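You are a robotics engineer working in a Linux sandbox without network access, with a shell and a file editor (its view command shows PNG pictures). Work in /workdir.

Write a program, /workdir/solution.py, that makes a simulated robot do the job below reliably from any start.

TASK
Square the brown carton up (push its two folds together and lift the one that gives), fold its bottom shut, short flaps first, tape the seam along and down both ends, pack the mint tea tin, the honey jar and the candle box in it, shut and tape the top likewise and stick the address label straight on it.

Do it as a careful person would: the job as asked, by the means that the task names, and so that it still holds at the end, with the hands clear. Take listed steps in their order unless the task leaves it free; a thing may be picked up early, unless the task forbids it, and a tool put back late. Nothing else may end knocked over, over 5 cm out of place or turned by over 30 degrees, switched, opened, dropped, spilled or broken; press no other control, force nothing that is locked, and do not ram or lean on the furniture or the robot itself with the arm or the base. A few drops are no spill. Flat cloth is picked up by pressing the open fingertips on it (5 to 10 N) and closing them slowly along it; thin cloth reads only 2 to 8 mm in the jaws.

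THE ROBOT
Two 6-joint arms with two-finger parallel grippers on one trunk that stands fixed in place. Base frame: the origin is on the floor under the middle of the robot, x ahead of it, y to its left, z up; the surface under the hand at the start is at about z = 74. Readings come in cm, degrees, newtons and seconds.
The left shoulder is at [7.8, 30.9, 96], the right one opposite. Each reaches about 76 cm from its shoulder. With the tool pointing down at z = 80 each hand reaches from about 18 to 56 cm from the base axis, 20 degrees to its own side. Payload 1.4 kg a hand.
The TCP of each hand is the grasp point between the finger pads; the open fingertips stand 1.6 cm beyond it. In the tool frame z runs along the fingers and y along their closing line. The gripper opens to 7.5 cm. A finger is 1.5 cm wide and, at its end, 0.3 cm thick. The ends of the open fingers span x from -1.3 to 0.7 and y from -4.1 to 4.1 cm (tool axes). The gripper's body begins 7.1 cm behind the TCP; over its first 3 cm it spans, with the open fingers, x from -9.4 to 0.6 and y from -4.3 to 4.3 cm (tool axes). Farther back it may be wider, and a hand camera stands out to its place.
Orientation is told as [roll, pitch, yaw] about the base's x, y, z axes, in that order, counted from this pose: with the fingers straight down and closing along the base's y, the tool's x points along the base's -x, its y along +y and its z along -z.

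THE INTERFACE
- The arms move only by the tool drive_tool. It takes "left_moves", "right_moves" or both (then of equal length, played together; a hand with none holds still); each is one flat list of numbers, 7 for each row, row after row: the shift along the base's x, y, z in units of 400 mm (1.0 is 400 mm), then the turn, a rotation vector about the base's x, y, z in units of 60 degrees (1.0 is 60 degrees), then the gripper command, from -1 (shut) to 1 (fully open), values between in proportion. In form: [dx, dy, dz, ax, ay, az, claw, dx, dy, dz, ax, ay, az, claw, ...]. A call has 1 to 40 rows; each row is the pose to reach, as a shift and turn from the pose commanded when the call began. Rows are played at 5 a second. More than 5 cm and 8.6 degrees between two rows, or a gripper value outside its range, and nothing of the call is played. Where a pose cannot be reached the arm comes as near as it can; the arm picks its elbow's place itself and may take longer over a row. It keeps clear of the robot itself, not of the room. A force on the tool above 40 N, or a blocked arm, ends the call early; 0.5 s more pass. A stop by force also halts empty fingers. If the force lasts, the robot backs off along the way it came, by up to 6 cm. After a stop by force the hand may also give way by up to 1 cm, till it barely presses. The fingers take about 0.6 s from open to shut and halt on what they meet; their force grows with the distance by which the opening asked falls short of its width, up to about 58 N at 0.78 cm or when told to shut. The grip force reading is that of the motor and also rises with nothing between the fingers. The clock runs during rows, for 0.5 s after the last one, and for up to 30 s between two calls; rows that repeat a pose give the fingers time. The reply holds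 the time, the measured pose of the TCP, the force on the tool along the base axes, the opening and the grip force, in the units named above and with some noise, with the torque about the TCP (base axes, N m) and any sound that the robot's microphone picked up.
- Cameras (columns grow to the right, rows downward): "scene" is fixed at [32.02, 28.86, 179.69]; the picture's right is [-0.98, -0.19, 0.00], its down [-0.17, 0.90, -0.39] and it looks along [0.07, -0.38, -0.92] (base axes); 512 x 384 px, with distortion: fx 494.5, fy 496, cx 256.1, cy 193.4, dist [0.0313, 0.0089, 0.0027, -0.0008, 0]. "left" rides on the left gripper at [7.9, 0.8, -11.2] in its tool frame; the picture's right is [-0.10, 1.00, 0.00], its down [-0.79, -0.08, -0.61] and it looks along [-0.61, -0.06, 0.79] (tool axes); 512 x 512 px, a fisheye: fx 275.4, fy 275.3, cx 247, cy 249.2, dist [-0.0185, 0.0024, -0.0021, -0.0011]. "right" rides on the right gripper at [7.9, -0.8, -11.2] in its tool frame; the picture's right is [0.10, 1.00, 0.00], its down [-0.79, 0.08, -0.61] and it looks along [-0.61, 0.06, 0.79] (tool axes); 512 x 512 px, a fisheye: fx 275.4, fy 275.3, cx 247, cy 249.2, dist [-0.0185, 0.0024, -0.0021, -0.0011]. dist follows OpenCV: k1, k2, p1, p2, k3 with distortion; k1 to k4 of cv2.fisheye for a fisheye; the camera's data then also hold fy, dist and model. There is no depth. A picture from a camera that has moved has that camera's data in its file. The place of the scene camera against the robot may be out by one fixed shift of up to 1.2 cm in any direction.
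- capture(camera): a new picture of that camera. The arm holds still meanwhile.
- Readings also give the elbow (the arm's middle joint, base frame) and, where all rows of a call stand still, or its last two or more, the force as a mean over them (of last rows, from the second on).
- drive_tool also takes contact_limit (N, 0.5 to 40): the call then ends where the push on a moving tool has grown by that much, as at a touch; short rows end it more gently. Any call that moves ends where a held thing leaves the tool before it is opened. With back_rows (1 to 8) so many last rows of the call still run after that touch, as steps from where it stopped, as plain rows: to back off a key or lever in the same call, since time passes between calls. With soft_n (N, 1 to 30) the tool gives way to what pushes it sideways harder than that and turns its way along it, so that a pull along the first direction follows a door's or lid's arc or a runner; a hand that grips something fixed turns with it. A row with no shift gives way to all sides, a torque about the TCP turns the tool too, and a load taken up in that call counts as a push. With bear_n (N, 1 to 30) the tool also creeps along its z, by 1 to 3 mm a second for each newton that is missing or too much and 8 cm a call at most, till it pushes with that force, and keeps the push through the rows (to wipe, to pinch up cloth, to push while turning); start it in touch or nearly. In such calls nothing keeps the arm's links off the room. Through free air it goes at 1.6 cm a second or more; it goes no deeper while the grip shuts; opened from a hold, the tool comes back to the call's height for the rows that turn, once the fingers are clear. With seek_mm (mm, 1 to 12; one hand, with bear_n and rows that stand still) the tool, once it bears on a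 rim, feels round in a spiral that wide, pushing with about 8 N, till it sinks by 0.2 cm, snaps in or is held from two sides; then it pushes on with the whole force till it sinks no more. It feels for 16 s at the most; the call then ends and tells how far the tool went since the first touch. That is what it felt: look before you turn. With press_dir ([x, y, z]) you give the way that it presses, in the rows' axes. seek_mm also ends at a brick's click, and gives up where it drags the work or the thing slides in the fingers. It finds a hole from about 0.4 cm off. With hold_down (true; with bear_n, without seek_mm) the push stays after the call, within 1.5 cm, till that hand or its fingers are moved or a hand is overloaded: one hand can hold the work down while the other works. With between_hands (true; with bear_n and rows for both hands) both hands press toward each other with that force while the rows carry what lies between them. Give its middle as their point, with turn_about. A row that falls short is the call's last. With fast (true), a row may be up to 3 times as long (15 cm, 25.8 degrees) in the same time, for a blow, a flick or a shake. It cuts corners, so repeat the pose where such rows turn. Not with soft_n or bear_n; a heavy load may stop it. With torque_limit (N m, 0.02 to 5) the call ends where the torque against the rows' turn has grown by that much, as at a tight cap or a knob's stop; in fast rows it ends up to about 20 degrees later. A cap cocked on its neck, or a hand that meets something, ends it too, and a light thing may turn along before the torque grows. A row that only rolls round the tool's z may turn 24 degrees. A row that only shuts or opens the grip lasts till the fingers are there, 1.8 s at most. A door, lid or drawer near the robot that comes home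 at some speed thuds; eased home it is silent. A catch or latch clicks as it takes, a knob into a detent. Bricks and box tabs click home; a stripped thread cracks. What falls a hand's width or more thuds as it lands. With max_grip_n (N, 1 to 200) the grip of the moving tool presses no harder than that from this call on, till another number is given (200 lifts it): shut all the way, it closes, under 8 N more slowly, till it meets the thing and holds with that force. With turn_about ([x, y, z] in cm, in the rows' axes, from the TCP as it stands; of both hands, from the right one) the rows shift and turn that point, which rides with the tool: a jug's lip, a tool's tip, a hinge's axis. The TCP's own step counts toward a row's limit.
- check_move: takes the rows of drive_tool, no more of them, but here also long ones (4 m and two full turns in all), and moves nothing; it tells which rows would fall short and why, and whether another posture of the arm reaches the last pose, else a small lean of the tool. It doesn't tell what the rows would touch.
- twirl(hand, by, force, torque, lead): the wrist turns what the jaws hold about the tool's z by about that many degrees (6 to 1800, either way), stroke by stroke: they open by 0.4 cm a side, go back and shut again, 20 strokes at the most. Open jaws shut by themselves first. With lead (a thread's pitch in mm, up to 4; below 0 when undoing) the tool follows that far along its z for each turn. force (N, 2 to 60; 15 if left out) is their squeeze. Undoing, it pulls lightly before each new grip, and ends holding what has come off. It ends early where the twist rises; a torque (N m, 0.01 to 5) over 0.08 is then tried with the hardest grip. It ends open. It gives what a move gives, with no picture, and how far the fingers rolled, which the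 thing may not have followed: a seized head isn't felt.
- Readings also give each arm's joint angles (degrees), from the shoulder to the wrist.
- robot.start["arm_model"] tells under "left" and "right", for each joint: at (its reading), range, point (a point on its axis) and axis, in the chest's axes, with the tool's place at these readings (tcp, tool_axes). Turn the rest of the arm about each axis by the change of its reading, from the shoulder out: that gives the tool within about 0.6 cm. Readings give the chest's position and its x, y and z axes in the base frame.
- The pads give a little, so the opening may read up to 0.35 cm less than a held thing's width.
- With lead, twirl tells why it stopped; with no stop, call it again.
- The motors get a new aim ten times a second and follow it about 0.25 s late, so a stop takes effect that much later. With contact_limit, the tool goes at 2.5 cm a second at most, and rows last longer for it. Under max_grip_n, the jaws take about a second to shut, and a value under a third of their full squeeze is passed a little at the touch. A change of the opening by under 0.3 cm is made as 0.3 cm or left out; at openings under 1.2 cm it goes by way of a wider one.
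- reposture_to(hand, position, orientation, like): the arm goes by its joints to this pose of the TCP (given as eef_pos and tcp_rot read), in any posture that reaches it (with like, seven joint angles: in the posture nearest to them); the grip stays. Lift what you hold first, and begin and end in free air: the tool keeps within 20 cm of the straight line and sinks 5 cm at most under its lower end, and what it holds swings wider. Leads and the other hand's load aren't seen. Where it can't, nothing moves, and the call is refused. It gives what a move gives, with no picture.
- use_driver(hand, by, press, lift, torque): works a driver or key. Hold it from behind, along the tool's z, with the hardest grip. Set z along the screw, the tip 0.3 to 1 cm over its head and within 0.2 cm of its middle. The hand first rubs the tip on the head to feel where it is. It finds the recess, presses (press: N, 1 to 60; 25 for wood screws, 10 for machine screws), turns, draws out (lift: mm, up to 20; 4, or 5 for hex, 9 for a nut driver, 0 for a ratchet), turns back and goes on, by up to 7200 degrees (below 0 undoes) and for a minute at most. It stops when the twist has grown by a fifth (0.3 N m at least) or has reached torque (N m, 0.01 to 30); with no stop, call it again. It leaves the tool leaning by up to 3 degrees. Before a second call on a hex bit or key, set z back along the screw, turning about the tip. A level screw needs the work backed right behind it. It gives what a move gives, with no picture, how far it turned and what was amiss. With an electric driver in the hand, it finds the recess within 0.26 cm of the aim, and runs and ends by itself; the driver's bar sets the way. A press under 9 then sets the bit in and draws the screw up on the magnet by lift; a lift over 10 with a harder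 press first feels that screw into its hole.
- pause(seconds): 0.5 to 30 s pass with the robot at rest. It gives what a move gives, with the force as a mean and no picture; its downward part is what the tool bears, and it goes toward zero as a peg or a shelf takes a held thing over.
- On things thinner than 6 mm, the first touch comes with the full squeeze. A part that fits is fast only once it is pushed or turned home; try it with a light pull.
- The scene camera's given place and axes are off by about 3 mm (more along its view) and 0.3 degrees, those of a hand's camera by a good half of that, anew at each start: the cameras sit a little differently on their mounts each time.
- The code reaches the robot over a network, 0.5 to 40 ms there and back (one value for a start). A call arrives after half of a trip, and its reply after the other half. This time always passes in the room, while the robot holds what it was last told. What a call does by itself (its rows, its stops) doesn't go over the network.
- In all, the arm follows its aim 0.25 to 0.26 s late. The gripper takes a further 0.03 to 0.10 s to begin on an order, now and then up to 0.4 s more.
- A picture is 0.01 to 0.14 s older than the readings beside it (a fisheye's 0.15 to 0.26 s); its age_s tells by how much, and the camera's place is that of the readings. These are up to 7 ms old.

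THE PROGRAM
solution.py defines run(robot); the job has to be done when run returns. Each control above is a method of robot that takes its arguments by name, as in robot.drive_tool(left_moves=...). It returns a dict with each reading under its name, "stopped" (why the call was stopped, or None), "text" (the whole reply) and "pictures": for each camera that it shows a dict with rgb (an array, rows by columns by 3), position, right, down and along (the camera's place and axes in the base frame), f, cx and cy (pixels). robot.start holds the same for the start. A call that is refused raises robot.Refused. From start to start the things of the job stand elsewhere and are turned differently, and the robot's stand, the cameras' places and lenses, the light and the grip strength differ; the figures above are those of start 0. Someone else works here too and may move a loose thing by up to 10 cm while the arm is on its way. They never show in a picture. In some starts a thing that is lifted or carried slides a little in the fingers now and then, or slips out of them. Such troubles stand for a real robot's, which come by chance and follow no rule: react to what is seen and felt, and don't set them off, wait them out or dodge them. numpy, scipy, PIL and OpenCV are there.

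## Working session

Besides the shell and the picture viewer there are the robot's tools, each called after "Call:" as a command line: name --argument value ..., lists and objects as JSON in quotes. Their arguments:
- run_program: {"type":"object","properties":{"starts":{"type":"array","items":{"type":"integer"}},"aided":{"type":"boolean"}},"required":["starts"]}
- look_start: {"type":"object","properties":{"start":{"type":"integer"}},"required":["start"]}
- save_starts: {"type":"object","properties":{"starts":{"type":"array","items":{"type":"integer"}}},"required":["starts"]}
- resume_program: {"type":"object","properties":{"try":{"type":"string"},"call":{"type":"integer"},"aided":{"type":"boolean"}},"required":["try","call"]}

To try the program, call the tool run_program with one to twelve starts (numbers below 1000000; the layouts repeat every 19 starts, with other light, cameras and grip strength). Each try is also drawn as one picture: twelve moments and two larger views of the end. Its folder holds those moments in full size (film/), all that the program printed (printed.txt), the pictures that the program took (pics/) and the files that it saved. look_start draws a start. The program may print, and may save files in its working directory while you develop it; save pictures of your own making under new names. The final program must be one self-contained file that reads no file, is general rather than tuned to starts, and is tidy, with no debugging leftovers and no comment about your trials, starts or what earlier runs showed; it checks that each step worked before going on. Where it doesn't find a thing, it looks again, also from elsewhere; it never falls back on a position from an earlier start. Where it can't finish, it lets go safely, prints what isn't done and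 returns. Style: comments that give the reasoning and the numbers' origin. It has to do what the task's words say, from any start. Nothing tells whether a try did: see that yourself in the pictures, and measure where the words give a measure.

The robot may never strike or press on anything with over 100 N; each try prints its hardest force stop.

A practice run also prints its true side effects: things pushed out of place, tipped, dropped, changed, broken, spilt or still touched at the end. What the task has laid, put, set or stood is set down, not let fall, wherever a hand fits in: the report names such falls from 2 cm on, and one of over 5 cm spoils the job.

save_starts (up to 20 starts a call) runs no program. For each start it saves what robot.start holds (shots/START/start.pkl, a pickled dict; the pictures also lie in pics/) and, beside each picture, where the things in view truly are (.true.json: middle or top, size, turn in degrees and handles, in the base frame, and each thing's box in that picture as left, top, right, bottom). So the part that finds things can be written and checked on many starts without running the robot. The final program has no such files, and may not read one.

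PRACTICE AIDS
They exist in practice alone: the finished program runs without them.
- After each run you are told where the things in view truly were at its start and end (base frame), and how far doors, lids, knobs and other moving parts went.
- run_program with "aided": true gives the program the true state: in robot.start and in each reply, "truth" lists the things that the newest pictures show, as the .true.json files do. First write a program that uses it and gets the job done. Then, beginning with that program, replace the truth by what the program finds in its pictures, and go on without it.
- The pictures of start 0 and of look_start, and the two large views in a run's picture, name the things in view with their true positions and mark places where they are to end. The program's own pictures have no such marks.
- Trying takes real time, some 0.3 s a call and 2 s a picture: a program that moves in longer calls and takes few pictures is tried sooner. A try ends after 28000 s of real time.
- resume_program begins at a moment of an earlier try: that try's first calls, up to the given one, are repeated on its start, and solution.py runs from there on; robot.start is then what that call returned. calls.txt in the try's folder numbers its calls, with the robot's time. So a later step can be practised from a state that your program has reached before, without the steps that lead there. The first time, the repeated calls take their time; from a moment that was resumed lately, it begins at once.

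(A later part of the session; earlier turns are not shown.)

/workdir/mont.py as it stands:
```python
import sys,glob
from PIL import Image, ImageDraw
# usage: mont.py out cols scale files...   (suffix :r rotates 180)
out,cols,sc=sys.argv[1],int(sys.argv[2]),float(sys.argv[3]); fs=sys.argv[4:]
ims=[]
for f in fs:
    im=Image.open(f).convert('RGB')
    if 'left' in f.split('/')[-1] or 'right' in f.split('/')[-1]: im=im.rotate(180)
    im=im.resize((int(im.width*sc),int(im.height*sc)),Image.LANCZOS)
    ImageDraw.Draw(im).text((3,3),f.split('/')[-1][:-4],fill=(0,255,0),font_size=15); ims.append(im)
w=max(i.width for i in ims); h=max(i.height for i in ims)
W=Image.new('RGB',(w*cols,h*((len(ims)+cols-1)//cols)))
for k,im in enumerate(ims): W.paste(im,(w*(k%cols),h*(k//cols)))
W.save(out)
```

View /workdir/v/a.png

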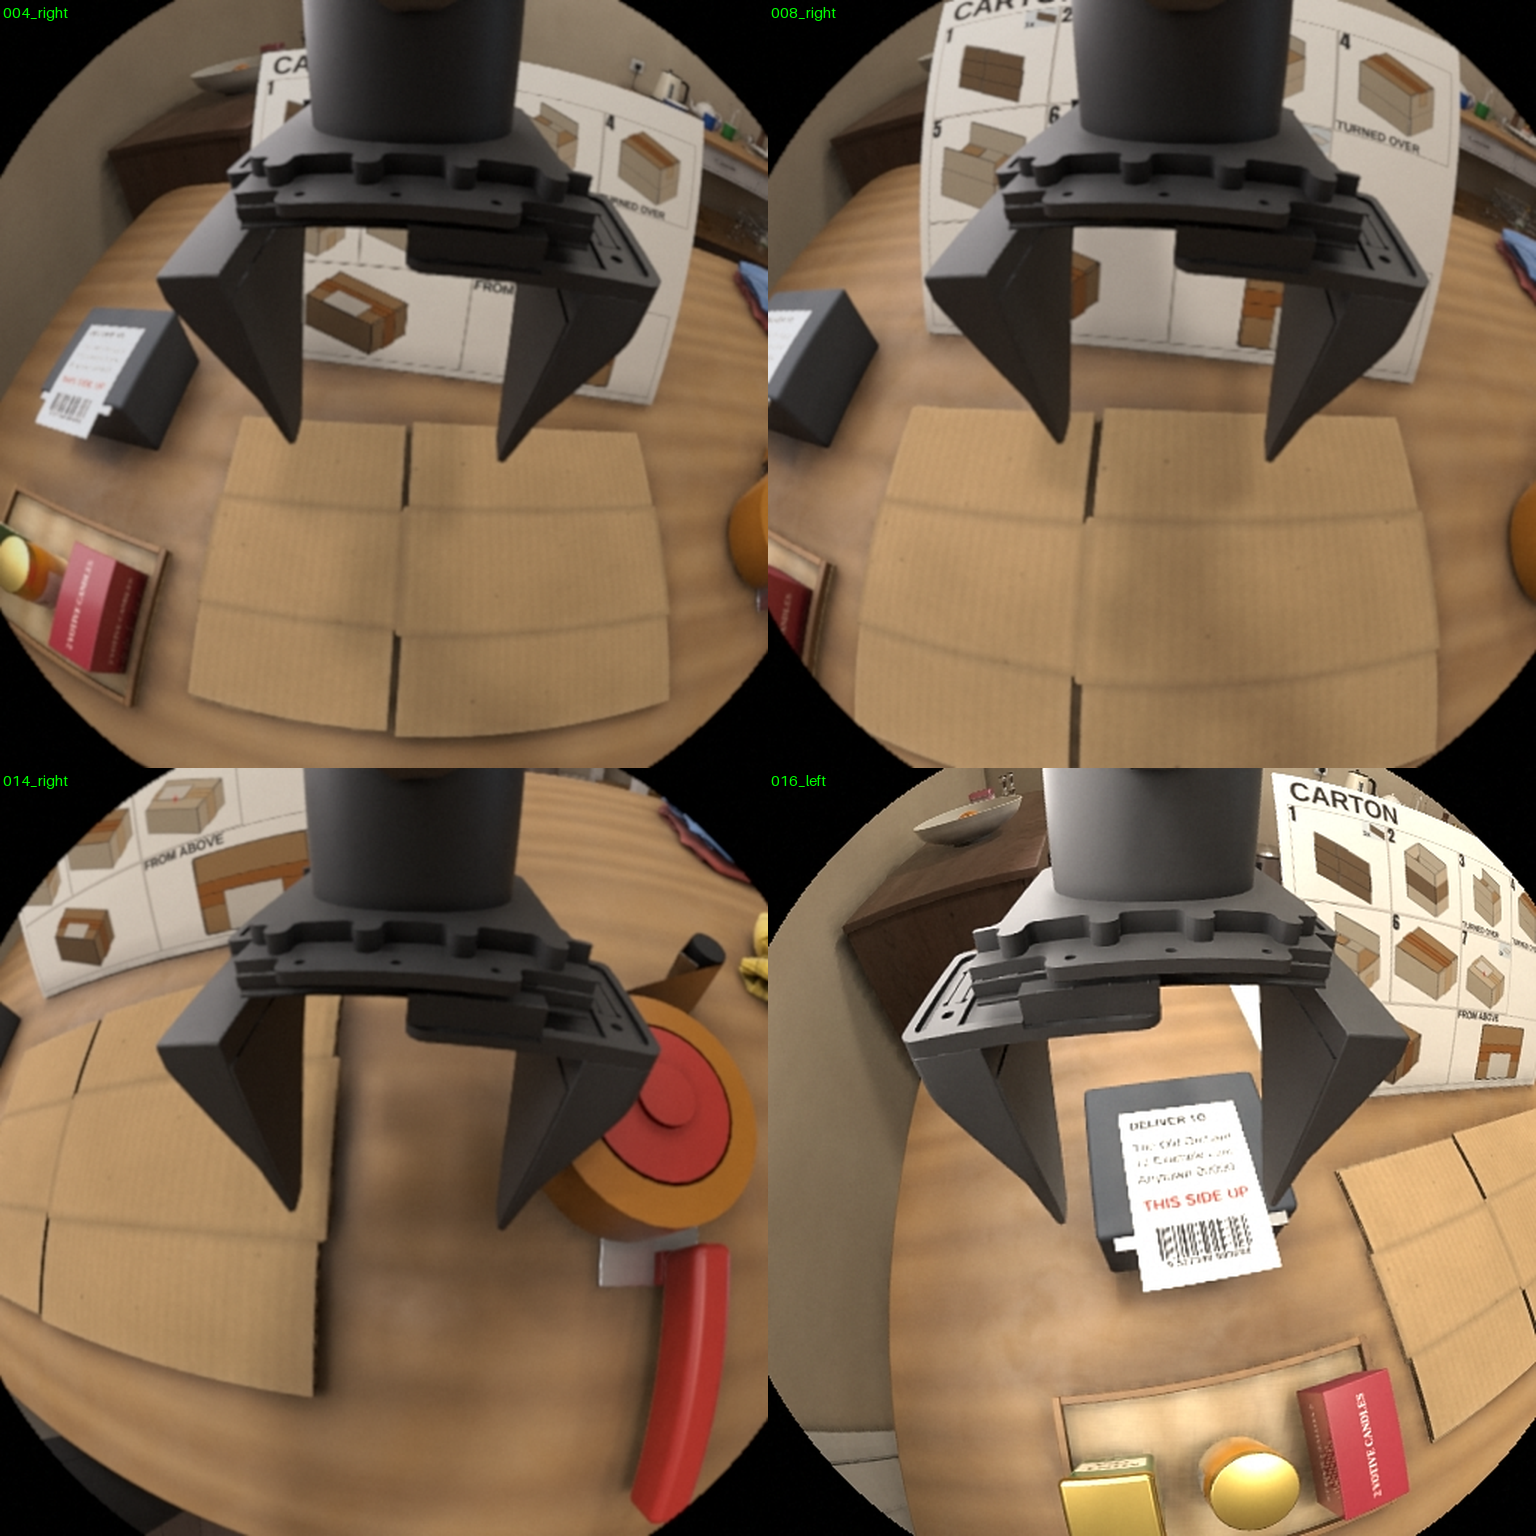

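View /workdir/v/b.png

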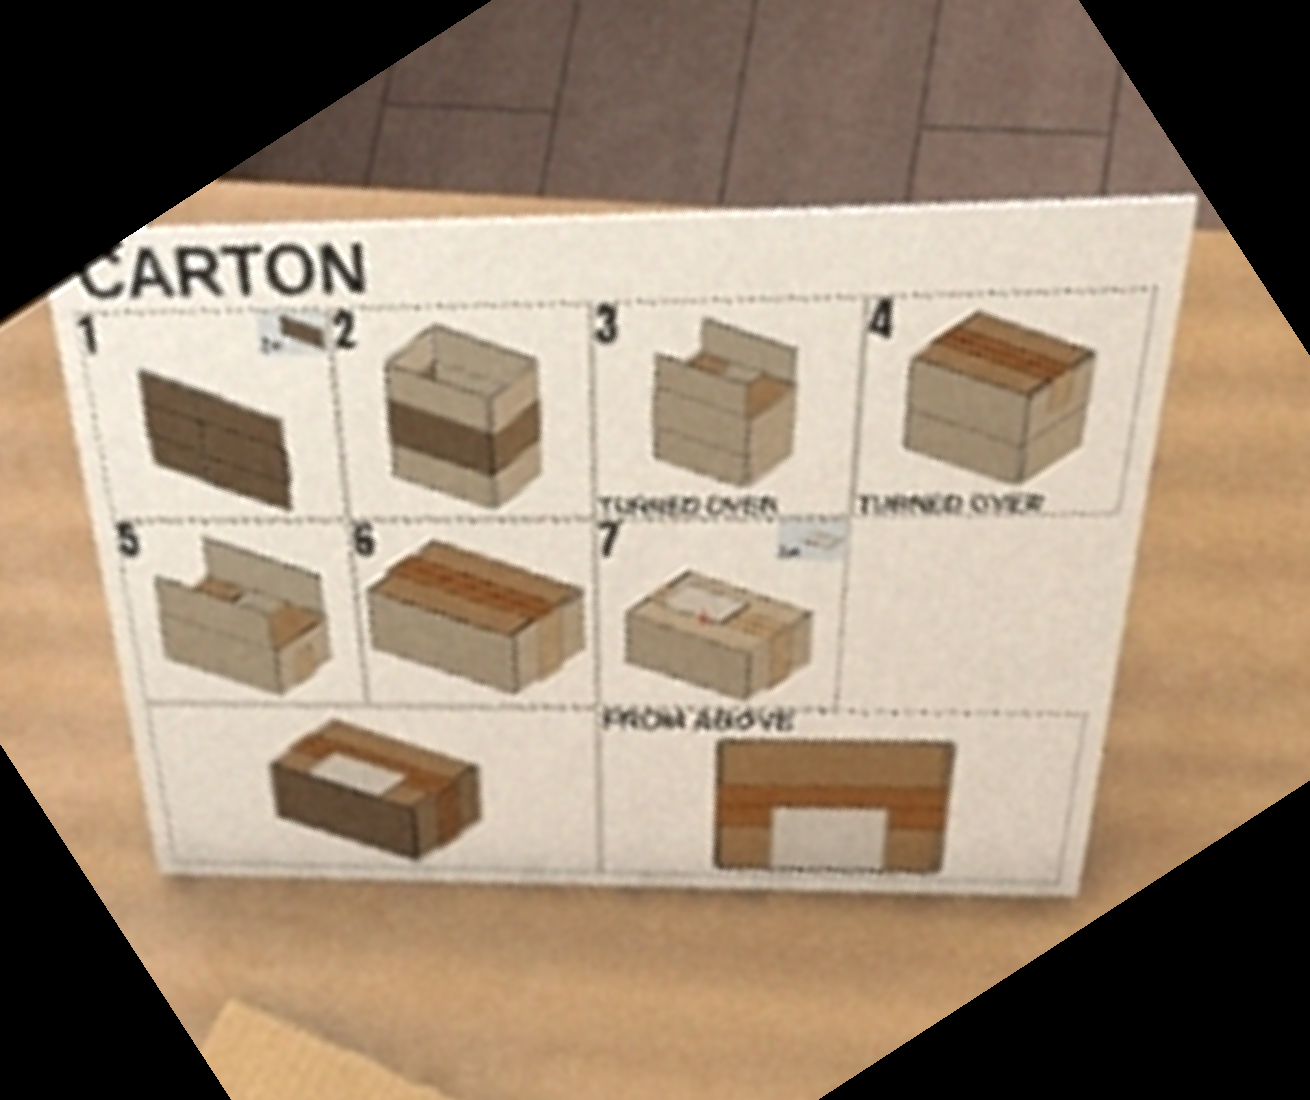

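```bash
cd /workdir; cat > src/kin.py <<'E'
import math
import numpy as np
from scipy.spatial.transform import Rotation as Rot

R_DOWN = np.diag([-1.0, 1.0, -1.0])
def V(*a): return np.array(a, float)
def rpy(r, p, y):
    return Rot.from_euler('xyz', [r, p, y], degrees=True).as_matrix() @ R_DOWN
def to_rpy(R):
    return Rot.from_matrix(R @ R_DOWN.T).as_euler('xyz', degrees=True)
def unit(v):
    v = np.asarray(v, float); return v / np.linalg.norm(v)
def rot(axis, deg):
    x, y, z = unit(axis); a = math.radians(deg); c, s = math.cos(a), math.sin(a); C = 1 - c
    return np.array([[c + x*x*C, x*y*C - z*s, x*z*C + y*s], [y*x*C + z*s, c + y*y*C, y*z*C - x*s], [z*x*C - y*s, z*y*C + x*s, c + z*z*C]])
def rotvec(R): return Rot.from_matrix(R).as_rotvec(degrees=True)
def from_rotvec(w): return Rot.from_rotvec(w, degrees=True).as_matrix()
def frame(z, x):
    z = unit(z); x = np.asarray(x, float); x = unit(x - z * (x @ z))
    return np.column_stack([x, np.cross(z, x), z])
X, Y, Z = np.eye(3)
SIDE = {'left': 1, 'right': -1}
L1, L2, BEND, L3 = 26.4, 25.22, 13.76, 7.41
WRIST = V(-4.44, 0, -16.61)
QMIN = V(-148, -88, 2, -88, 2, -118); QMAX = V(173, 118, 175, 88, 178, 118)

def fk(h, q, full=False):
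    s = SIDE[h]
    az = math.radians(-s * q[0]); e = V(math.cos(az), math.sin(az), 0); n = V(-e[1], e[0], 0)
    d = lambda a: e * math.sin(math.radians(a)) + Z * math.cos(math.radians(a))
    base = V(6, 30 * s, 96); p2 = base + 2 * e
    p3 = p2 + L1 * d(q[1]); p4 = p3 + L2 * d(q[1] + q[2] - BEND)
    a = q[1] + q[2] + q[3]; w = p4 + L3 * d(a)
    a5 = d(a + 90); R = np.column_stack([a5, n, d(a)])
    R = rot(-s * a5, q[4] - 90) @ R
    R = R @ rot(-s * Z, q[5])
    p = w - R @ WRIST
    if full:
        return p, R, [base, p2, p3, p4, w, w], [-s * Z, n, n, n, -s * a5, -s * R[:, 2]]
    return p, R

def ik(h, p, R):
    """joint angles and the margin to the nearest limit (negative: out of reach)"""
    s = SIDE[h]
    w = p + R @ WRIST; b = w - V(6, 30 * s, 96)
    az = math.atan2(b[1], b[0]); e = V(math.cos(az), math.sin(az), 0); n = V(-e[1], e[0], 0)
    z = R[:, 2]; a = math.degrees(math.atan2(z @ e, z[2])) % 360
    if a > 330: a -= 360
    q5 = 90 + s * math.degrees(math.asin(max(-1, min(1, z @ n))))
    sa, ca = math.sin(math.radians(a)), math.cos(math.radians(a))
    a5 = e * ca - Z * sa
    q6 = s * math.degrees(math.atan2(a5 @ R[:, 1], a5 @ R[:, 0]))
    r = math.hypot(b[0], b[1]) - 2 - L3 * sa; hh = b[2] - L3 * ca
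    D = math.hypot(r, hh); c = (D * D - L1 * L1 - L2 * L2) / (2 * L1 * L2)
    el = math.acos(max(-1, min(1, c)))
    q2 = math.degrees(math.atan2(r, hh) - math.atan2(L2 * math.sin(el), L1 + L2 * math.cos(el)))
    q3 = math.degrees(el) + BEND
    q = V(-s * math.degrees(az), q2, q3, a - q2 - q3, q5, q6)
    m = min((q - QMIN).min(), (QMAX - q).min(), (L1 + L2 - 0.6 - D) * 5)
    return q, m

def jac(h, q):
    p, R, pts, ax = fk(h, q, True)
    return np.array([np.r_[np.cross(a, p - c), a] for c, a in zip(pts, ax)]).T
E
cat > t.py <<'E'
import sys; sys.path.insert(0,'src')
from kin import *
import pickle
for i in range(0,19,3):
    s=pickle.load(open(f'shots/{i}/start.pkl','rb'))
    for h in SIDE:
        m=s['arm_model'][h]; q=np.delete(m['at'],2)
        p,R,pts,ax=fk(h,q,True)
        print(h,(p-V(0,0,96)-m['tcp']).round(2),rotvec(R@np.array(m['tool_axes'])).round(2), (ik(h,p,R)[0]-q).round(2), np.abs(np.array(ax)-np.delete(m['axis'],2,0)).max().round(3), (p-s[h+'_eef_pos']).round(2))
for h,q,p,r in [('right',[-11.7, 55.3, 71.9, 66.1, 91.8, -12.1],[42.03, -38.89, 78.6],[1.1, 13.5, 0.8]),('right',[26.9, 20.8, 70.3, 78.9, 89.4, 27.2],[37.35, -11.61, 101.86],[5.1, -8.6, -0.6]),('left',[13.3, 50.6, 50.5, 87.0, 88.2, 12.7],[44.55, 19.31, 90.81],[0.1, 8.3, -0.5])]:
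    print(ik(h,V(*p),rpy(*r))[0]-q)
E
python3 t.py
```

```text
left [-0.05 -0.    0.01] [ 0. -0.  0.] [-0. -0.  0. -0.  0. -0.] 0.0 [-0.04 -0.    0.01]
right [-0.04  0.    0.01] [-0. -0. -0.] [ 0. -0.  0. -0.  0.  0.] 0.0 [-0.03  0.03  0.02]
left [-0.05  0.01  0.01] [ 0.    0.   -0.01] [-0.  0.  0. -0.  0. -0.] 0.0 [-0.06  0.03  0.01]
right [-0.05  0.    0.01] [-0.    0.    0.01] [-0.  0. -0.  0.  0. -0.] 0.0 [-0.03  0.02  0.  ]
left [-0.05 -0.    0.01] [-0.  0. -0.] [-0.  0. -0.  0.  0. -0.] 0.0 [-0.04 -0.    0.02]
right [-0.04 -0.    0.01] [ 0. -0. -0.] [-0.  0. -0.  0.  0. -0.] 0.0 [-0.03  0.02  0.01]
left [-0.04 -0.    0.01] [-0.01  0.   -0.  ] [-0. -0.  0. -0.  0.  0.] 0.0 [-0.06  0.03 -0.  ]
right [-0.04 -0.    0.01] [-0. -0.  0.] [-0.  0. -0. -0.  0. -0.] 0.0 [-0.04  0.02  0.01]
left [-0.05  0.    0.01] [ 0.    0.01 -0.  ] [-0. -0.  0.  0.  0.  0.] 0.0 [-0.06  0.01  0.02]
right [-0.05 -0.01  0.01] [ 0.  0. -0.] [ 0. -0.  0. -0.  0. -0.] 0.0 [-0.03  0.01  0.  ]
left [-0.04 -0.    0.01] [-0.  0. -0.] [-0. -0.  0. -0.  0. -0.] 0.0 [-0.07  0.02 -0.01]
right [-0.05 -0.    0.01] [-0.01  0.    0.  ] [-0.  0.  0. -0.  0. -0.] 0.0 [-0.04  0.02  0.02]
left [-0.05 -0.    0.  ] [-0.  0.  0.] [-0. -0. -0.  0.  0. -0.] 0.0 [-0.06 -0.    0.01]
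right [-0.05  0.    0.01] [-0.   -0.01  0.01] [-0.  0.  0.  0.  0.  0.] 0.0 [-0.04  0.   -0.  ]
[ 0.08039878  0.15000132 -0.09851205  0.07420218  0.00222152  0.02273557]
[ 0.03357687  0.0637726  -0.02631531 -0.00996791  0.02850274 -0.00028422]
[ 0.07197424  0.21135615 -0.41351105  0.21844275  0.05466173  0.040883  ]
```

```bash
cd /workdir; sed -i 's/WRIST = V(-4.44, 0, -16.61)/WRIST = V(-4.395, 0, -16.6)/' src/kin.py
cat > src/bot.py <<'E'
import math, pickle, time
import numpy as np
from kin import *
np.set_printoptions(precision=2, suppress=True, linewidth=200)
HANDS = ('left', 'right')

class Bot:
    def __init__(s, robot):
        s.r = robot; s.last = robot.start; s.n = 0; s.log = []
        s.p = {h: V(*robot.start[h + '_eef_pos']) for h in HANDS}
        s.R = {h: rpy(*robot.start[h + '_tcp_rot']) for h in HANDS}
        s.g = {h: robot.start[h + '_finger_gap'] for h in HANDS}
        s.truth = {t['name']: t for t in robot.start.get('truth', [])}
    def pos(s, h): return V(*s.last[h + '_eef_pos'])
    def ori(s, h): return rpy(*s.last[h + '_tcp_rot'])
    def q(s, h): return np.delete(s.last[h + '_joint angles'], 2)
    def force(s, h): return V(*s.last[h + '_force'])
    def capture(s, cam):
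        r = s.r.capture(camera=cam); s.n += 1
        s.truth = {t['name']: t for t in r.get('truth', [])}
        s.log.append(dict(n=s.n, kind='pic', cam=cam, truth=s.truth, last=s.last, p=dict(s.p), R=dict(s.R)))
        return r['pictures'][cam]
    def play(s, paths, verbose=True, **kw):
        n = max(len(v) for v in paths.values())
        paths = {h: v + [v[-1]] * (n - len(v)) for h, v in paths.items()}
        for h, v in paths.items():
            for p, R, g in v:
                q, m = ik(h, p, R)
                if m < 0: raise ValueError(f'{h} cannot reach {p} {to_rpy(R)} q={q}')
        for a in range(0, n, 40):
            args = {}
            for h, v in paths.items():
                rows = []
                for p, R, g in v[a:a + 40]:
                    rows += list((p - s.p[h]) / 40) + list(rotvec(R @ s.R[h].T) / 60) + [min(1, max(-1, g / 3.75 - 1))]
                args[h + '_moves'] = [float(x) for x in rows]
            s.last = s.r.drive_tool(**args, **kw); s.n += 1
            s.truth = {t['name']: t for t in s.last.get('truth', [])}
            for h, v in paths.items():
                s.p[h], s.R[h], s.g[h] = v[a:a + 40][-1]
            s.log.append(dict(n=s.n, kind='move', paths={h: v[a:a + 40] for h, v in paths.items()}, last=s.last, p=dict(s.p), R=dict(s.R), kw=kw))
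            extra = [l for l in s.last['text'].split('\n') if not l.startswith(('clock', 'left_', 'right_', 'chest', 'left joints', 'right joints'))]
            for h in paths:
                if verbose: print(f"[{s.n}] t={s.last['clock']} {h} cmd {s.p[h]} {to_rpy(s.R[h]).round(1)} err {s.pos(h) - s.p[h]} {rotvec(s.ori(h) @ s.R[h].T).round(1)} F {s.force(h)} gap {s.last[h + '_finger_gap']} {s.last[h+'_grasp_force']}")
            if extra or s.last['stopped']: print('   !!', s.last['stopped'], extra)
            if s.last['stopped'] or any('out of reach' in l for l in extra):
                for h in paths: s.p[h], s.R[h] = s.pos(h), s.ori(h)
                break
        return s.last
    def line(s, h, p=None, R=None, g=None, step=4.0, rstep=8.0, start=None, n=None):
        p0, R0, g0 = start or (s.p[h], s.R[h], s.g[h])
        p = p0 if p is None else V(*p); R = R0 if R is None else R; g = g0 if g is None else g
        w = rotvec(R @ R0.T)
        n = n or max(1, math.ceil(max(np.linalg.norm(p - p0) / step, np.linalg.norm(w) / rstep)))
        return [(p0 + (p - p0) * i / n, from_rotvec(w * i / n) @ R0, g) for i in range(1, n + 1)]
    def jline(s, h, p, R, g=None, step=4.0, rstep=8.0, start=None):
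        p0, R0, g0 = start or (s.p[h], s.R[h], s.g[h])
        q0, _ = ik(h, p0, R0); q1, m = ik(h, V(*p), R); g = g0 if g is None else g
        if m < 0: raise ValueError(f'{h} cannot reach {p} {to_rpy(R)} q={q1}')
        for n in range(1, 200):
            ps = [fk(h, q0 + (q1 - q0) * i / n) for i in range(n + 1)]
            if all(np.linalg.norm(a[0] - b[0]) <= step and np.trace(a[1] @ b[1].T) >= 1 + 2 * math.cos(math.radians(rstep)) for a, b in zip(ps, ps[1:])): break
        return [(a, b, g) for a, b in ps[1:]]
    def go(s, h, p=None, R=None, g=None, step=4.0, rstep=8.0, hold=0, **kw):
        v = s.line(h, p, R, g, step, rstep)
        return s.play({h: v + v[-1:] * hold}, **kw)
    def jgo(s, h, p, R, g=None, hold=0, **kw):
        v = s.jline(h, p, R, g)
        return s.play({h: v + v[-1:] * hold}, **kw)
    def save(s): pickle.dump(s.log, open('log.pkl', 'wb'))
E
cat > solution.py <<'E'
import sys; sys.path.insert(0, '/workdir/src')
def run(robot):
    import exp, time
    t=time.time()
    exp.run(robot)
    print('wall', time.time()-t)
E
cat > t.py <<'E'
import sys; sys.path.insert(0,'src')
from kin import *
# max/min reach in the arm's plane for several tool pitches (angle from straight down, outward positive)
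for out in (-30,-15,0,15,30,45,60,75,90):
    print('out',out)
    for z in (76,80,85,90,95,100,105,110):
        rs=[r for r in range(5,80) if ik('right',V(6+r,-30,z),rpy(0,-out,0))[1]>0]
        print('  z',z,(rs[0],rs[-1]) if rs else None,end=';')
    print()
E
python3 t.py
```

```text
out -30
  z 76 (5, 35);  z 80 (5, 34);  z 85 (5, 31);  z 90 (5, 26);  z 95 (5, 17);  z 100 None;  z 105 None;  z 110 None;
out -15
  z 76 (5, 42);  z 80 (5, 42);  z 85 (5, 39);  z 90 (5, 36);  z 95 (5, 30);  z 100 None;  z 105 None;  z 110 None;
out 0
  z 76 (6, 48);  z 80 (5, 47);  z 85 (5, 46);  z 90 (5, 45);  z 95 (5, 41);  z 100 (10, 35);  z 105 None;  z 110 None;
out 15
  z 76 (12, 54);  z 80 (6, 54);  z 85 (5, 53);  z 90 (5, 51);  z 95 (5, 49);  z 100 (7, 46);  z 105 (12, 41);  z 110 None;
out 30
  z 76 (19, 61);  z 80 (16, 60);  z 85 (7, 59);  z 90 (5, 58);  z 95 (5, 56);  z 100 (5, 53);  z 105 (8, 49);  z 110 (13, 45);
out 45
  z 76 (25, 66);  z 80 (24, 66);  z 85 (14, 66);  z 90 (11, 64);  z 95 (9, 63);  z 100 (9, 60);  z 105 (9, 57);  z 110 (9, 53);
out 60
  z 76 (32, 71);  z 80 (30, 71);  z 85 (28, 71);  z 90 (18, 70);  z 95 (16, 69);  z 100 (13, 67);  z 105 (13, 65);  z 110 (13, 62);
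out 75
  z 76 (46, 74);  z 80 (42, 74);  z 85 (34, 75);  z 90 (32, 74);  z 95 (22, 74);  z 100 (19, 72);  z 105 (15, 71);  z 110 (15, 68);
out 90
  z 76 (58, 74);  z 80 (57, 75);  z 85 (53, 76);  z 90 (47, 77);  z 95 (34, 76);  z 100 (24, 76);  z 105 (22, 75);  z 110 (18, 73);
```

```bash
cd /workdir; cat > src/exp.py <<'E'
from bot import *
def look(b, h, target, az, elev, dist, roll=0):
    """camera looks at target from direction given (az: heading of view, elev: down angle)"""
    along = V(math.cos(math.radians(az))*math.cos(math.radians(elev)), math.sin(math.radians(az))*math.cos(math.radians(elev)), -math.sin(math.radians(elev)))
    # put the target 25 deg above the picture's centre -> free of the fingers
    a_t = V(-0.61,0,0.79); 
    R = rot(Z, az) @ rpy(0, -(90-elev) + 37.5 - roll, 0)
    cam = V(*target) - along*dist
    return cam - R @ V(7.9,0,-11.2), R
def run(robot):
    b = Bot(robot)
    try:
        b.jgo('right', (40,-40,95), rpy(0,0,0))
        for p,R in [((40,-50,90),rpy(0,0,0)),((50,-50,86),rpy(0,-10,0)),((57,-50,86),rpy(0,-30,0)),((62,-50,86),rpy(0,-45,0)),
                    ((60,-42,82),rot(Z,-60)@rpy(0,-30,0)@np.eye(3)),((52,-43,82),rot(Z,-80)@rpy(0,-10,0))]:
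            try:
                b.jgo('right', p, R, hold=2); b.capture('right')
            except ValueError as e: print(e)
        b.capture('scene')
        b.jgo('right', (40,-30,98), rpy(0,-20,0))
        # gripper seen from the other hand
        b.jgo('left', (36,12,98), rot(Z,-60)@rpy(0,-30,0))
        for yaw,g in [(0,7.5),(0,0),(90,0),(90,7.5),(45,7.5)]:
            b.jgo('right', (38,-6,90), rot(Z,yaw)@rpy(0,0,0), g=g, hold=3)
            b.capture('left'); b.capture('scene')
    finally: b.save()
E
```

```text
(no output)
```

Call:
run_program --starts '[18]' --aided true

```text
start 18: the program ran to its end; ended at 31 s after 31 calls; force stops 0; side effects: none; picture: runs/003_start18/film.png
truly, at the start (base frame, cm): brown carton middle [40.7, -8.1, 74.2], turned -85.0 degrees; mint tea tin middle [31.5, 24.4, 78.0], turned -90.0 degrees; brown carton inside top [36.5, -8.5, 81.8], turned -85.0 degrees; honey jar middle [31.5, 17.0, 77.8], turned -90.0 degrees; candle box middle [31.5, 9.6, 77.1], turned 0.0 degrees; address label middle [49.4, 17.0, 81.5], turned -90.0 degrees; brown carton front bottom flap middle [32.1, -8.8, 74.2], turned to 0.0 degrees (shut 90.0, open 0.0); brown carton left bottom flap middle [32.2, -5.3, 74.8], turned to 0.0 degrees (shut 90.0, open 0.0); brown carton left wall middle [40.4, -4.6, 74.8], turned to 2.0 degrees (shut 90.0, open 0.0); brown carton back bottom flap middle [33.3, -23.8, 75.1], turned to 0.0 degrees (shut 90.0, open 0.0); brown carton back wall middle [41.9, -23.1, 75.1], turned to 178.0 degrees (shut 90.0, open 0.0); brown carton left top flap middle [48.7, -4.0, 74.8], turned to 0.0 degrees (shut 90.0, open 0.0); brown carton front top flap middle [49.3, -7.4, 74.2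], turned to 0.0 degrees (shut 90.0, open 0.0); brown carton back top flap middle [50.5, -22.4, 75.1], turned to 0.0 degrees (shut 90.0, open 0.0); gift tray middle [31.5, 17.0, 74.7], turned -90.0 degrees; leaflet middle [69.0, -15.0, 87.3], turned -90.0 degrees
truly, at the end (base frame, cm): brown carton middle [40.7, -8.1, 74.2], turned -85.0 degrees; mint tea tin middle [31.5, 24.4, 78.0], turned -90.0 degrees; brown carton inside top [36.5, -8.5, 81.8], turned -85.0 degrees; honey jar middle [31.5, 17.0, 77.8], turned -90.0 degrees; candle box middle [31.5, 9.6, 77.1], turned 0.0 degrees; address label middle [49.4, 17.0, 81.5], turned -90.0 degrees; brown carton left wall middle [40.4, -4.6, 74.8], turned to 2.0 degrees (shut 90.0, open 0.0); brown carton left bottom flap middle [32.2, -5.3, 74.8], turned to 0.0 degrees (shut 90.0, open 0.0); brown carton front bottom flap middle [32.1, -8.8, 74.2], turned to 0.0 degrees (shut 90.0, open 0.0); brown carton left top flap middle [48.7, -4.0, 74.8], turned to 0.0 degrees (shut 90.0, open 0.0); brown carton front top flap middle [49.3, -7.4, 74.2], turned to 0.0 degrees (shut 90.0, open 0.0); brown carton back wall middle [41.9, -23.1, 75.1], turned to 178.0 degrees (shut 90.0, open 0.0); brown carton back bottom flap middle [33.3, -23.8, 75.1], turned to 0.0 degrees (shut 90.0, open 0.0); gift tray middle [31.5, 17.0, 74.7], turned -90.0 degrees; brown carton back top flap middle [50.5, -22.4, 75.1], turned to 0.0 degrees (shut 90.0, open 0.0); label feeder middle [52.0, 17.0, 77.7], turned -90.0 degrees
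truly, parts that move: brown carton front bottom flap turns from 90 (shut) to 0 (open) degrees: 0 at the start, 0 to 0 on the way, 0 at the end; brown carton left bottom flap turns from 90 (shut) to 0 (open) degrees: 0 at the start, 0 to 0 on the way, 0 at the end; brown carton left wall turns from 90 (shut) to 0 (open) degrees: 2 at the start, 2 to 2 on the way, 2 at the end; brown carton back bottom flap turns from 90 (shut) to 0 (open) degrees: 0 at the start, 0 to 0 on the way, 0 at the end; brown carton back wall turns from 90 (shut) to 0 (open) degrees: 178 at the start, 178 to 178 on the way, 178 at the end; brown carton left top flap turns from 90 (shut) to 0 (open) degrees: 0 at the start, 0 to 0 on the way, 0 at the end; brown carton front top flap turns from 90 (shut) to 0 (open) degrees: 0 at the start, 0 to 0 on the way, 0 at the end; brown carton back top flap turns from 90 (shut) to 0 (open) degrees: 0 at the start, 0 to 0 on the way, 0 at the end
[1] t=2.5 right cmd [ 40. -40.  95.] [-0.  0. -0.] err [-0.31  0.2   0.31] [ 0.1 -0.  -1.5] F [-5.5  0.5 -2. ] gap 7.5 0.1
[2] t=4.0 right cmd [ 40. -50.  90.] [-0.  0. -0.] err [-0.32  0.35  0.23] [ 0.2  0.5 -0.8] F [-5.8  2.6 -1.2] gap 7.5 0.0
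[4] t=5.5 right cmd [ 50. -50.  86.] [  0. -10.  -0.] err [-0.36 -0.01  0.51] [-0.5  0.5  0.3] F [-8.2  3.3 -2.1] gap 7.5 0.0
[6] t=7.2 right cmd [ 57. -50.  86.] [ -0. -30.  -0.] err [-0.66 -0.27 -1.6 ] [ 0.1  2.7 -0.1] F [ 6.1 -2.7 -1.1] gap 7.5 0.1
[8] t=8.5 right cmd [ 62. -50.  86.] [ -0. -45.   0.] err [-0.51 -0.44 -1.69] [-0.2  2.3 -0.5] F [ 7.7 -3.9 -0.9] gap 7.5 0.0
[10] t=11.3 right cmd [ 60. -42.  82.] [  0. -30. -60.] err [0.26 0.   0.81] [ 0.4 -1.1  0.7] F [-9.7  0.1 -0.1] gap 7.5 0.0
[12] t=13.0 right cmd [ 52. -43.  82.] [  0. -10. -80.] err [ 0.09 -0.14 -1.  ] [-0.6  0.6  0.6] F [ 8.  -2.4  0. ] gap 7.5 0.0
[15] t=15.8 right cmd [ 40. -30.  98.] [ -0. -20.   0.] err [ 0.01 -0.29 -0.23] [-0.2  1.1 -2.5] F [3.8 0.4 1.5] gap 7.5 0.1
[16] t=18.9 left cmd [36. 12. 98.] [ -0. -30. -60.] err [ 0.21  0.07 -0.32] [ 1.2  0.5 -0. ] F [ 3.9 -0.4  0.8] gap 7.5 0.1
[17] t=21.4 right cmd [38. -6. 90.] [ 0.  0. -0.] err [-0.09 -0.15  0.24] [ 0.  -0.7  0.9] F [-6.7 -3.5 -2. ] gap 7.5 0.0
[20] t=23.2 right cmd [38. -6. 90.] [ 0.  0. -0.] err [-0.1  -0.12  0.26] [ 0.1 -0.7  0.6] F [-4.3 -2.5 -0.9] gap 0.0 39.4
[23] t=26.8 right cmd [38. -6. 90.] [-0.  0. 90.] err [ 0.19 -0.32 -0.2 ] [-0.6  0.2 -1.2] F [4.  3.6 1.3] gap 0.0 39.3
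[26] t=28.7 right cmd [38. -6. 90.] [-0.  0. 90.] err [ 0.17 -0.38 -0.28] [-0.7  0.3 -1.1] F [2.4 1.3 1.1] gap 7.47 0.1
[29] t=31.1 right cmd [38. -6. 90.] [-0.  0. 45.] err [-0.2   0.04  0.46] [ 0.1 -0.8  1. ] F [-6.2 -3.1 -1. ] gap 7.47 0.1
wall 25.99891996383667
```

```bash
cd /workdir; P=runs/003_start18/pics; ls $P | grep png | tr '\n' ' '; python3 mont.py v/a.png 3 1.1 $P/003_right.png $P/005_right.png $P/007_right.png $P/009_right.png $P/011_right.png $P/013_right.png;  python3 mont.py v/b.png 3 1.1 $P/018_left.png $P/021_left.png $P/024_left.png $P/027_left.png $P/030_left.png $P/028_scene.png
```

```text
000_left.png 000_right.png 000_scene.png 003_right.png 006_right.png 008_right.png 010_right.png 013_right.png 015_right.png 016_scene.png 021_left.png 022_scene.png 024_left.png 025_scene.png 027_left.png 028_scene.png 030_left.png 031_scene.png 033_left.png 034_scene.png Traceback (most recent call last):
  File "/workdir/mont.py", line 7, in <module>
    im=Image.open(f).convert('RGB')
       ~~~~~~~~~~^^^
    fp = builtins.open(filename, "rb")
FileNotFoundError: [Errno 2] No such file or directory: 'runs/003_start18/pics/005_right.png'
Traceback (most recent call last):
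  File "/workdir/mont.py", line 7, in <module>
    im=Image.open(f).convert('RGB')
       ~~~~~~~~~~^^^
FileNotFoundError: [Errno 2] No such file or directory: 'runs/003_start18/pics/018_left.png'
```

View /workdir/v/a.png

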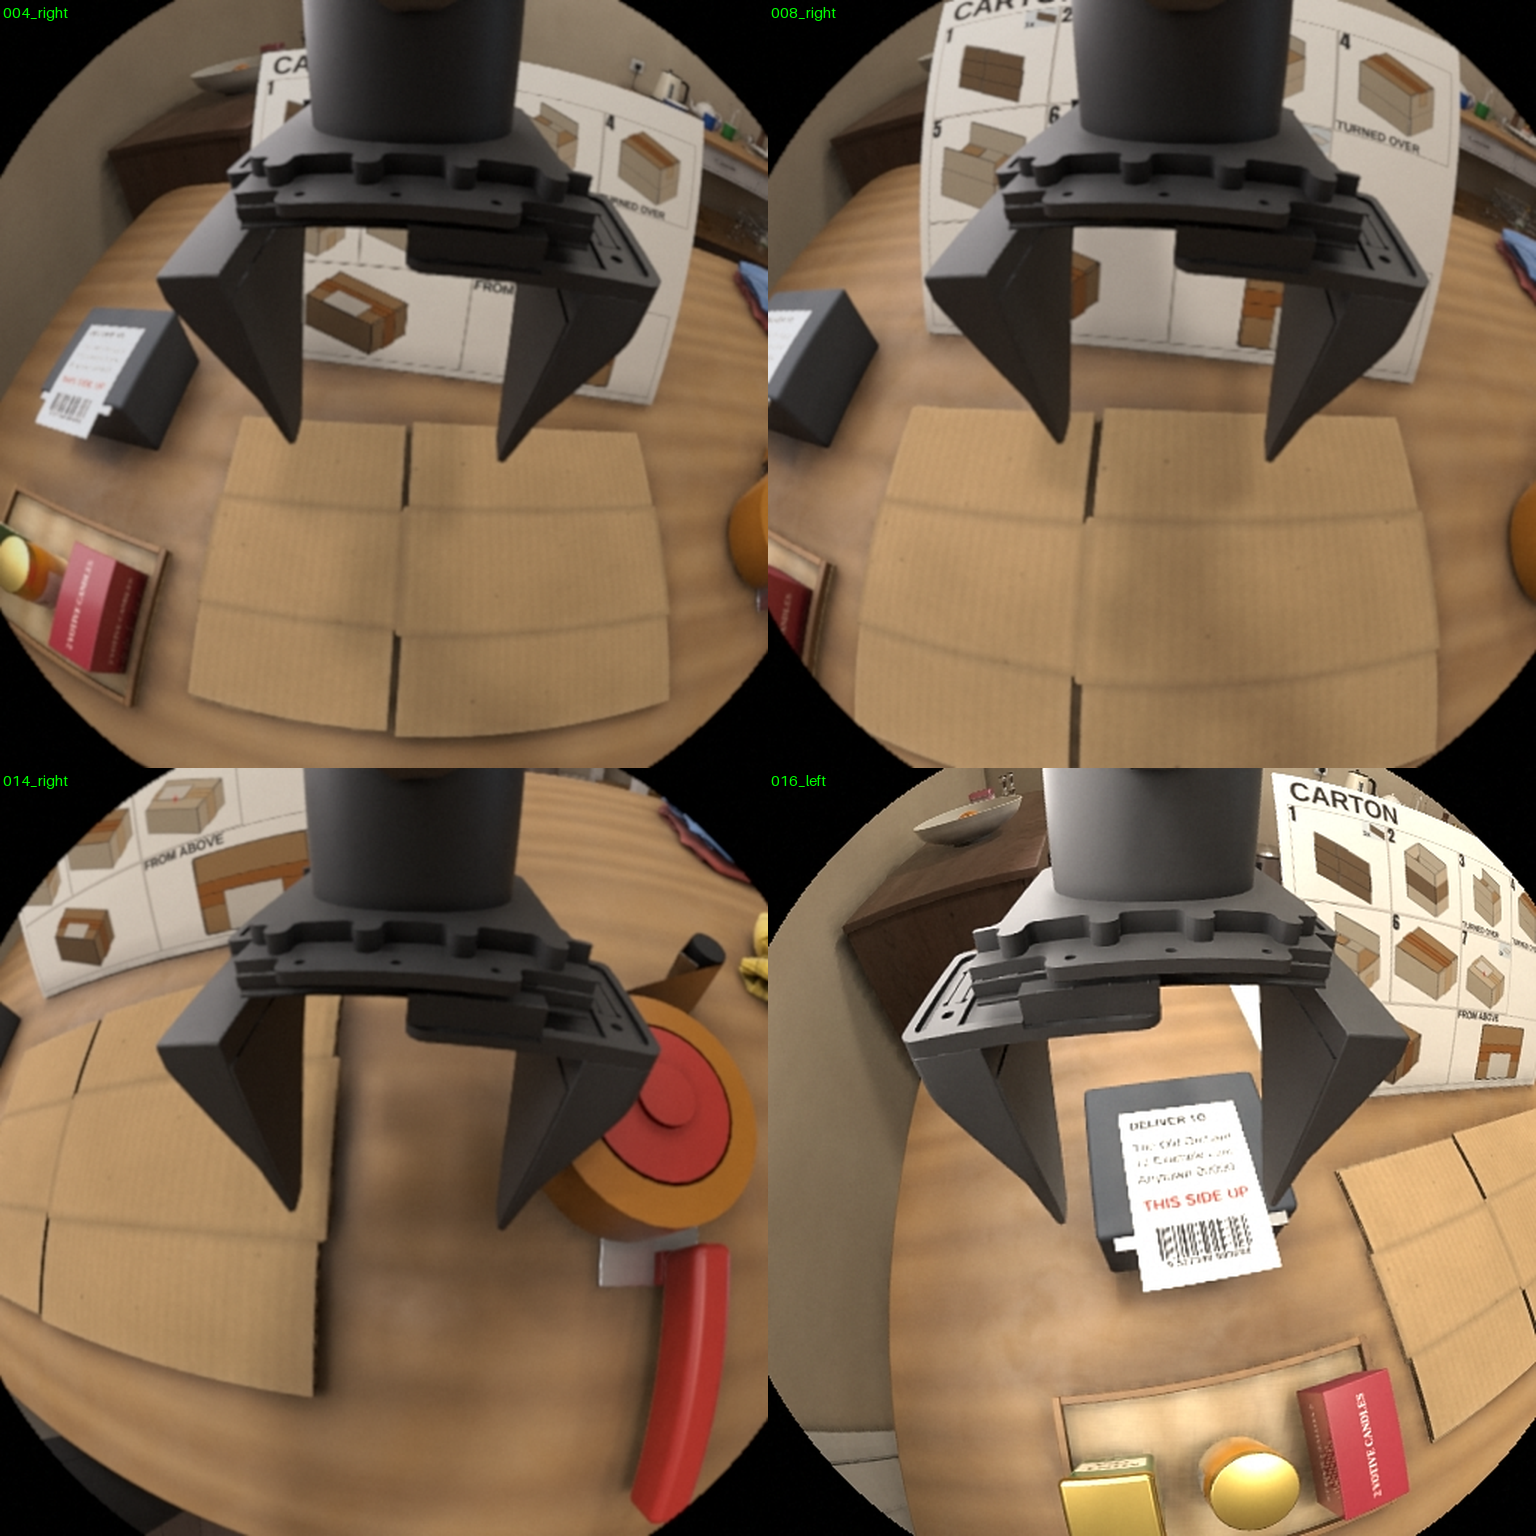

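View /workdir/v/b.png

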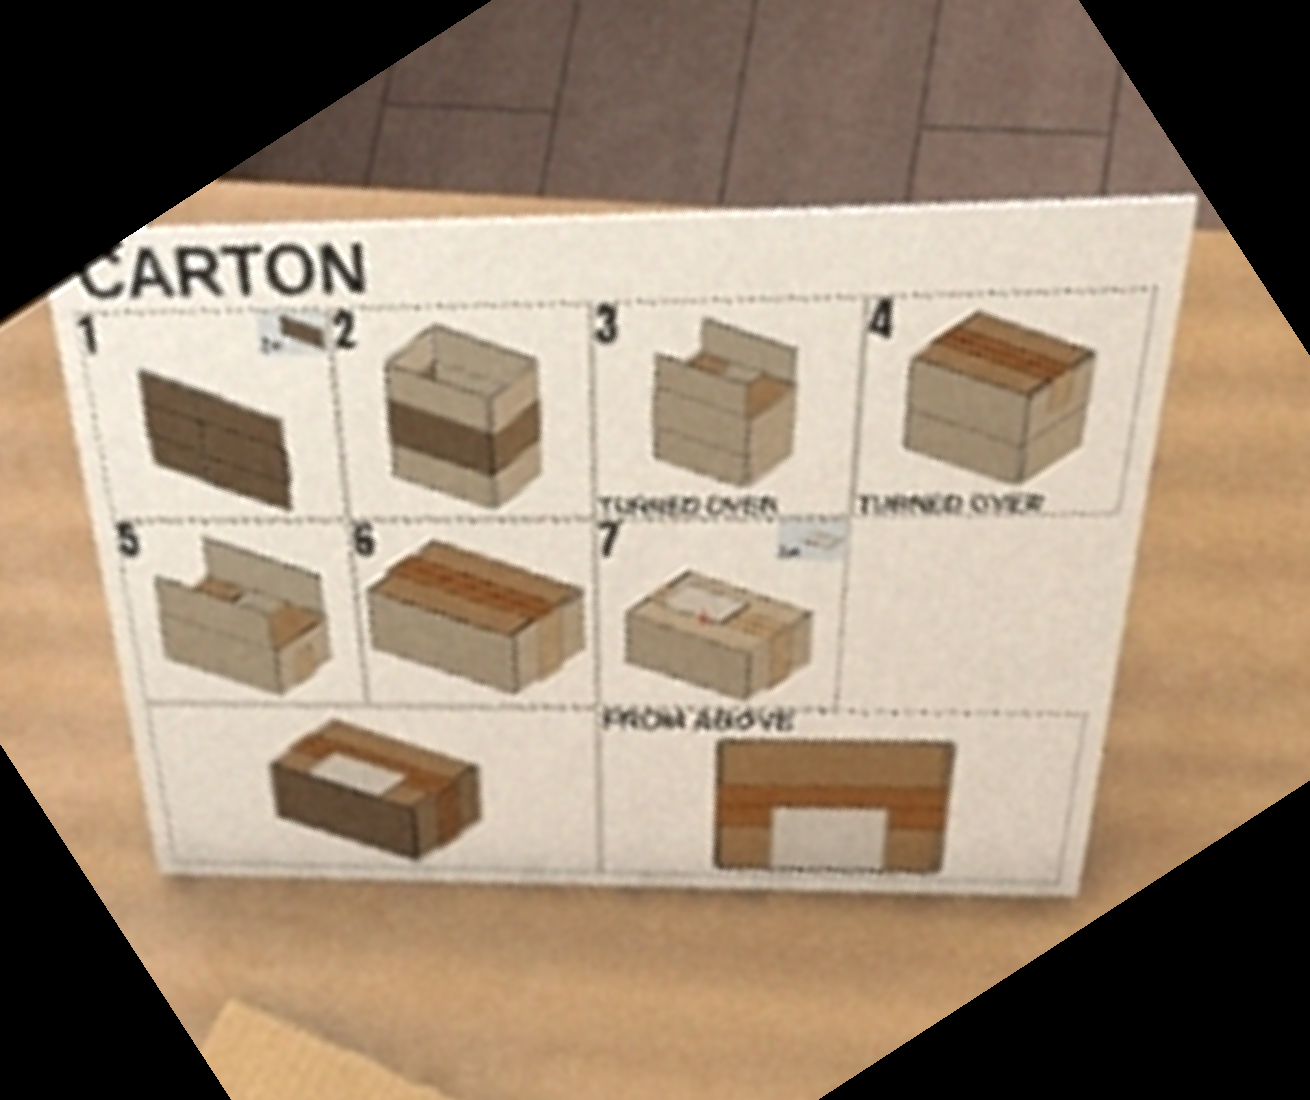

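```bash
cd /workdir; P=runs/003_start18/pics; python3 mont.py v/a.png 3 1.0 $(ls $P/*right.png | tail -n +2);  python3 mont.py v/b.png 3 1.0 $(ls $P/*left.png | tail -n +2) $P/031_scene.png; head -12 runs/003_start18/calls.txt
```

```text
1 2.5 s drive_tool
2 4.0 s drive_tool
3 4.0 s capture
4 5.5 s drive_tool
5 5.6 s capture
6 7.2 s drive_tool
7 7.2 s capture
8 8.5 s drive_tool
9 8.6 s capture
10 11.3 s drive_tool
11 11.3 s capture
12 13.0 s drive_tool
```

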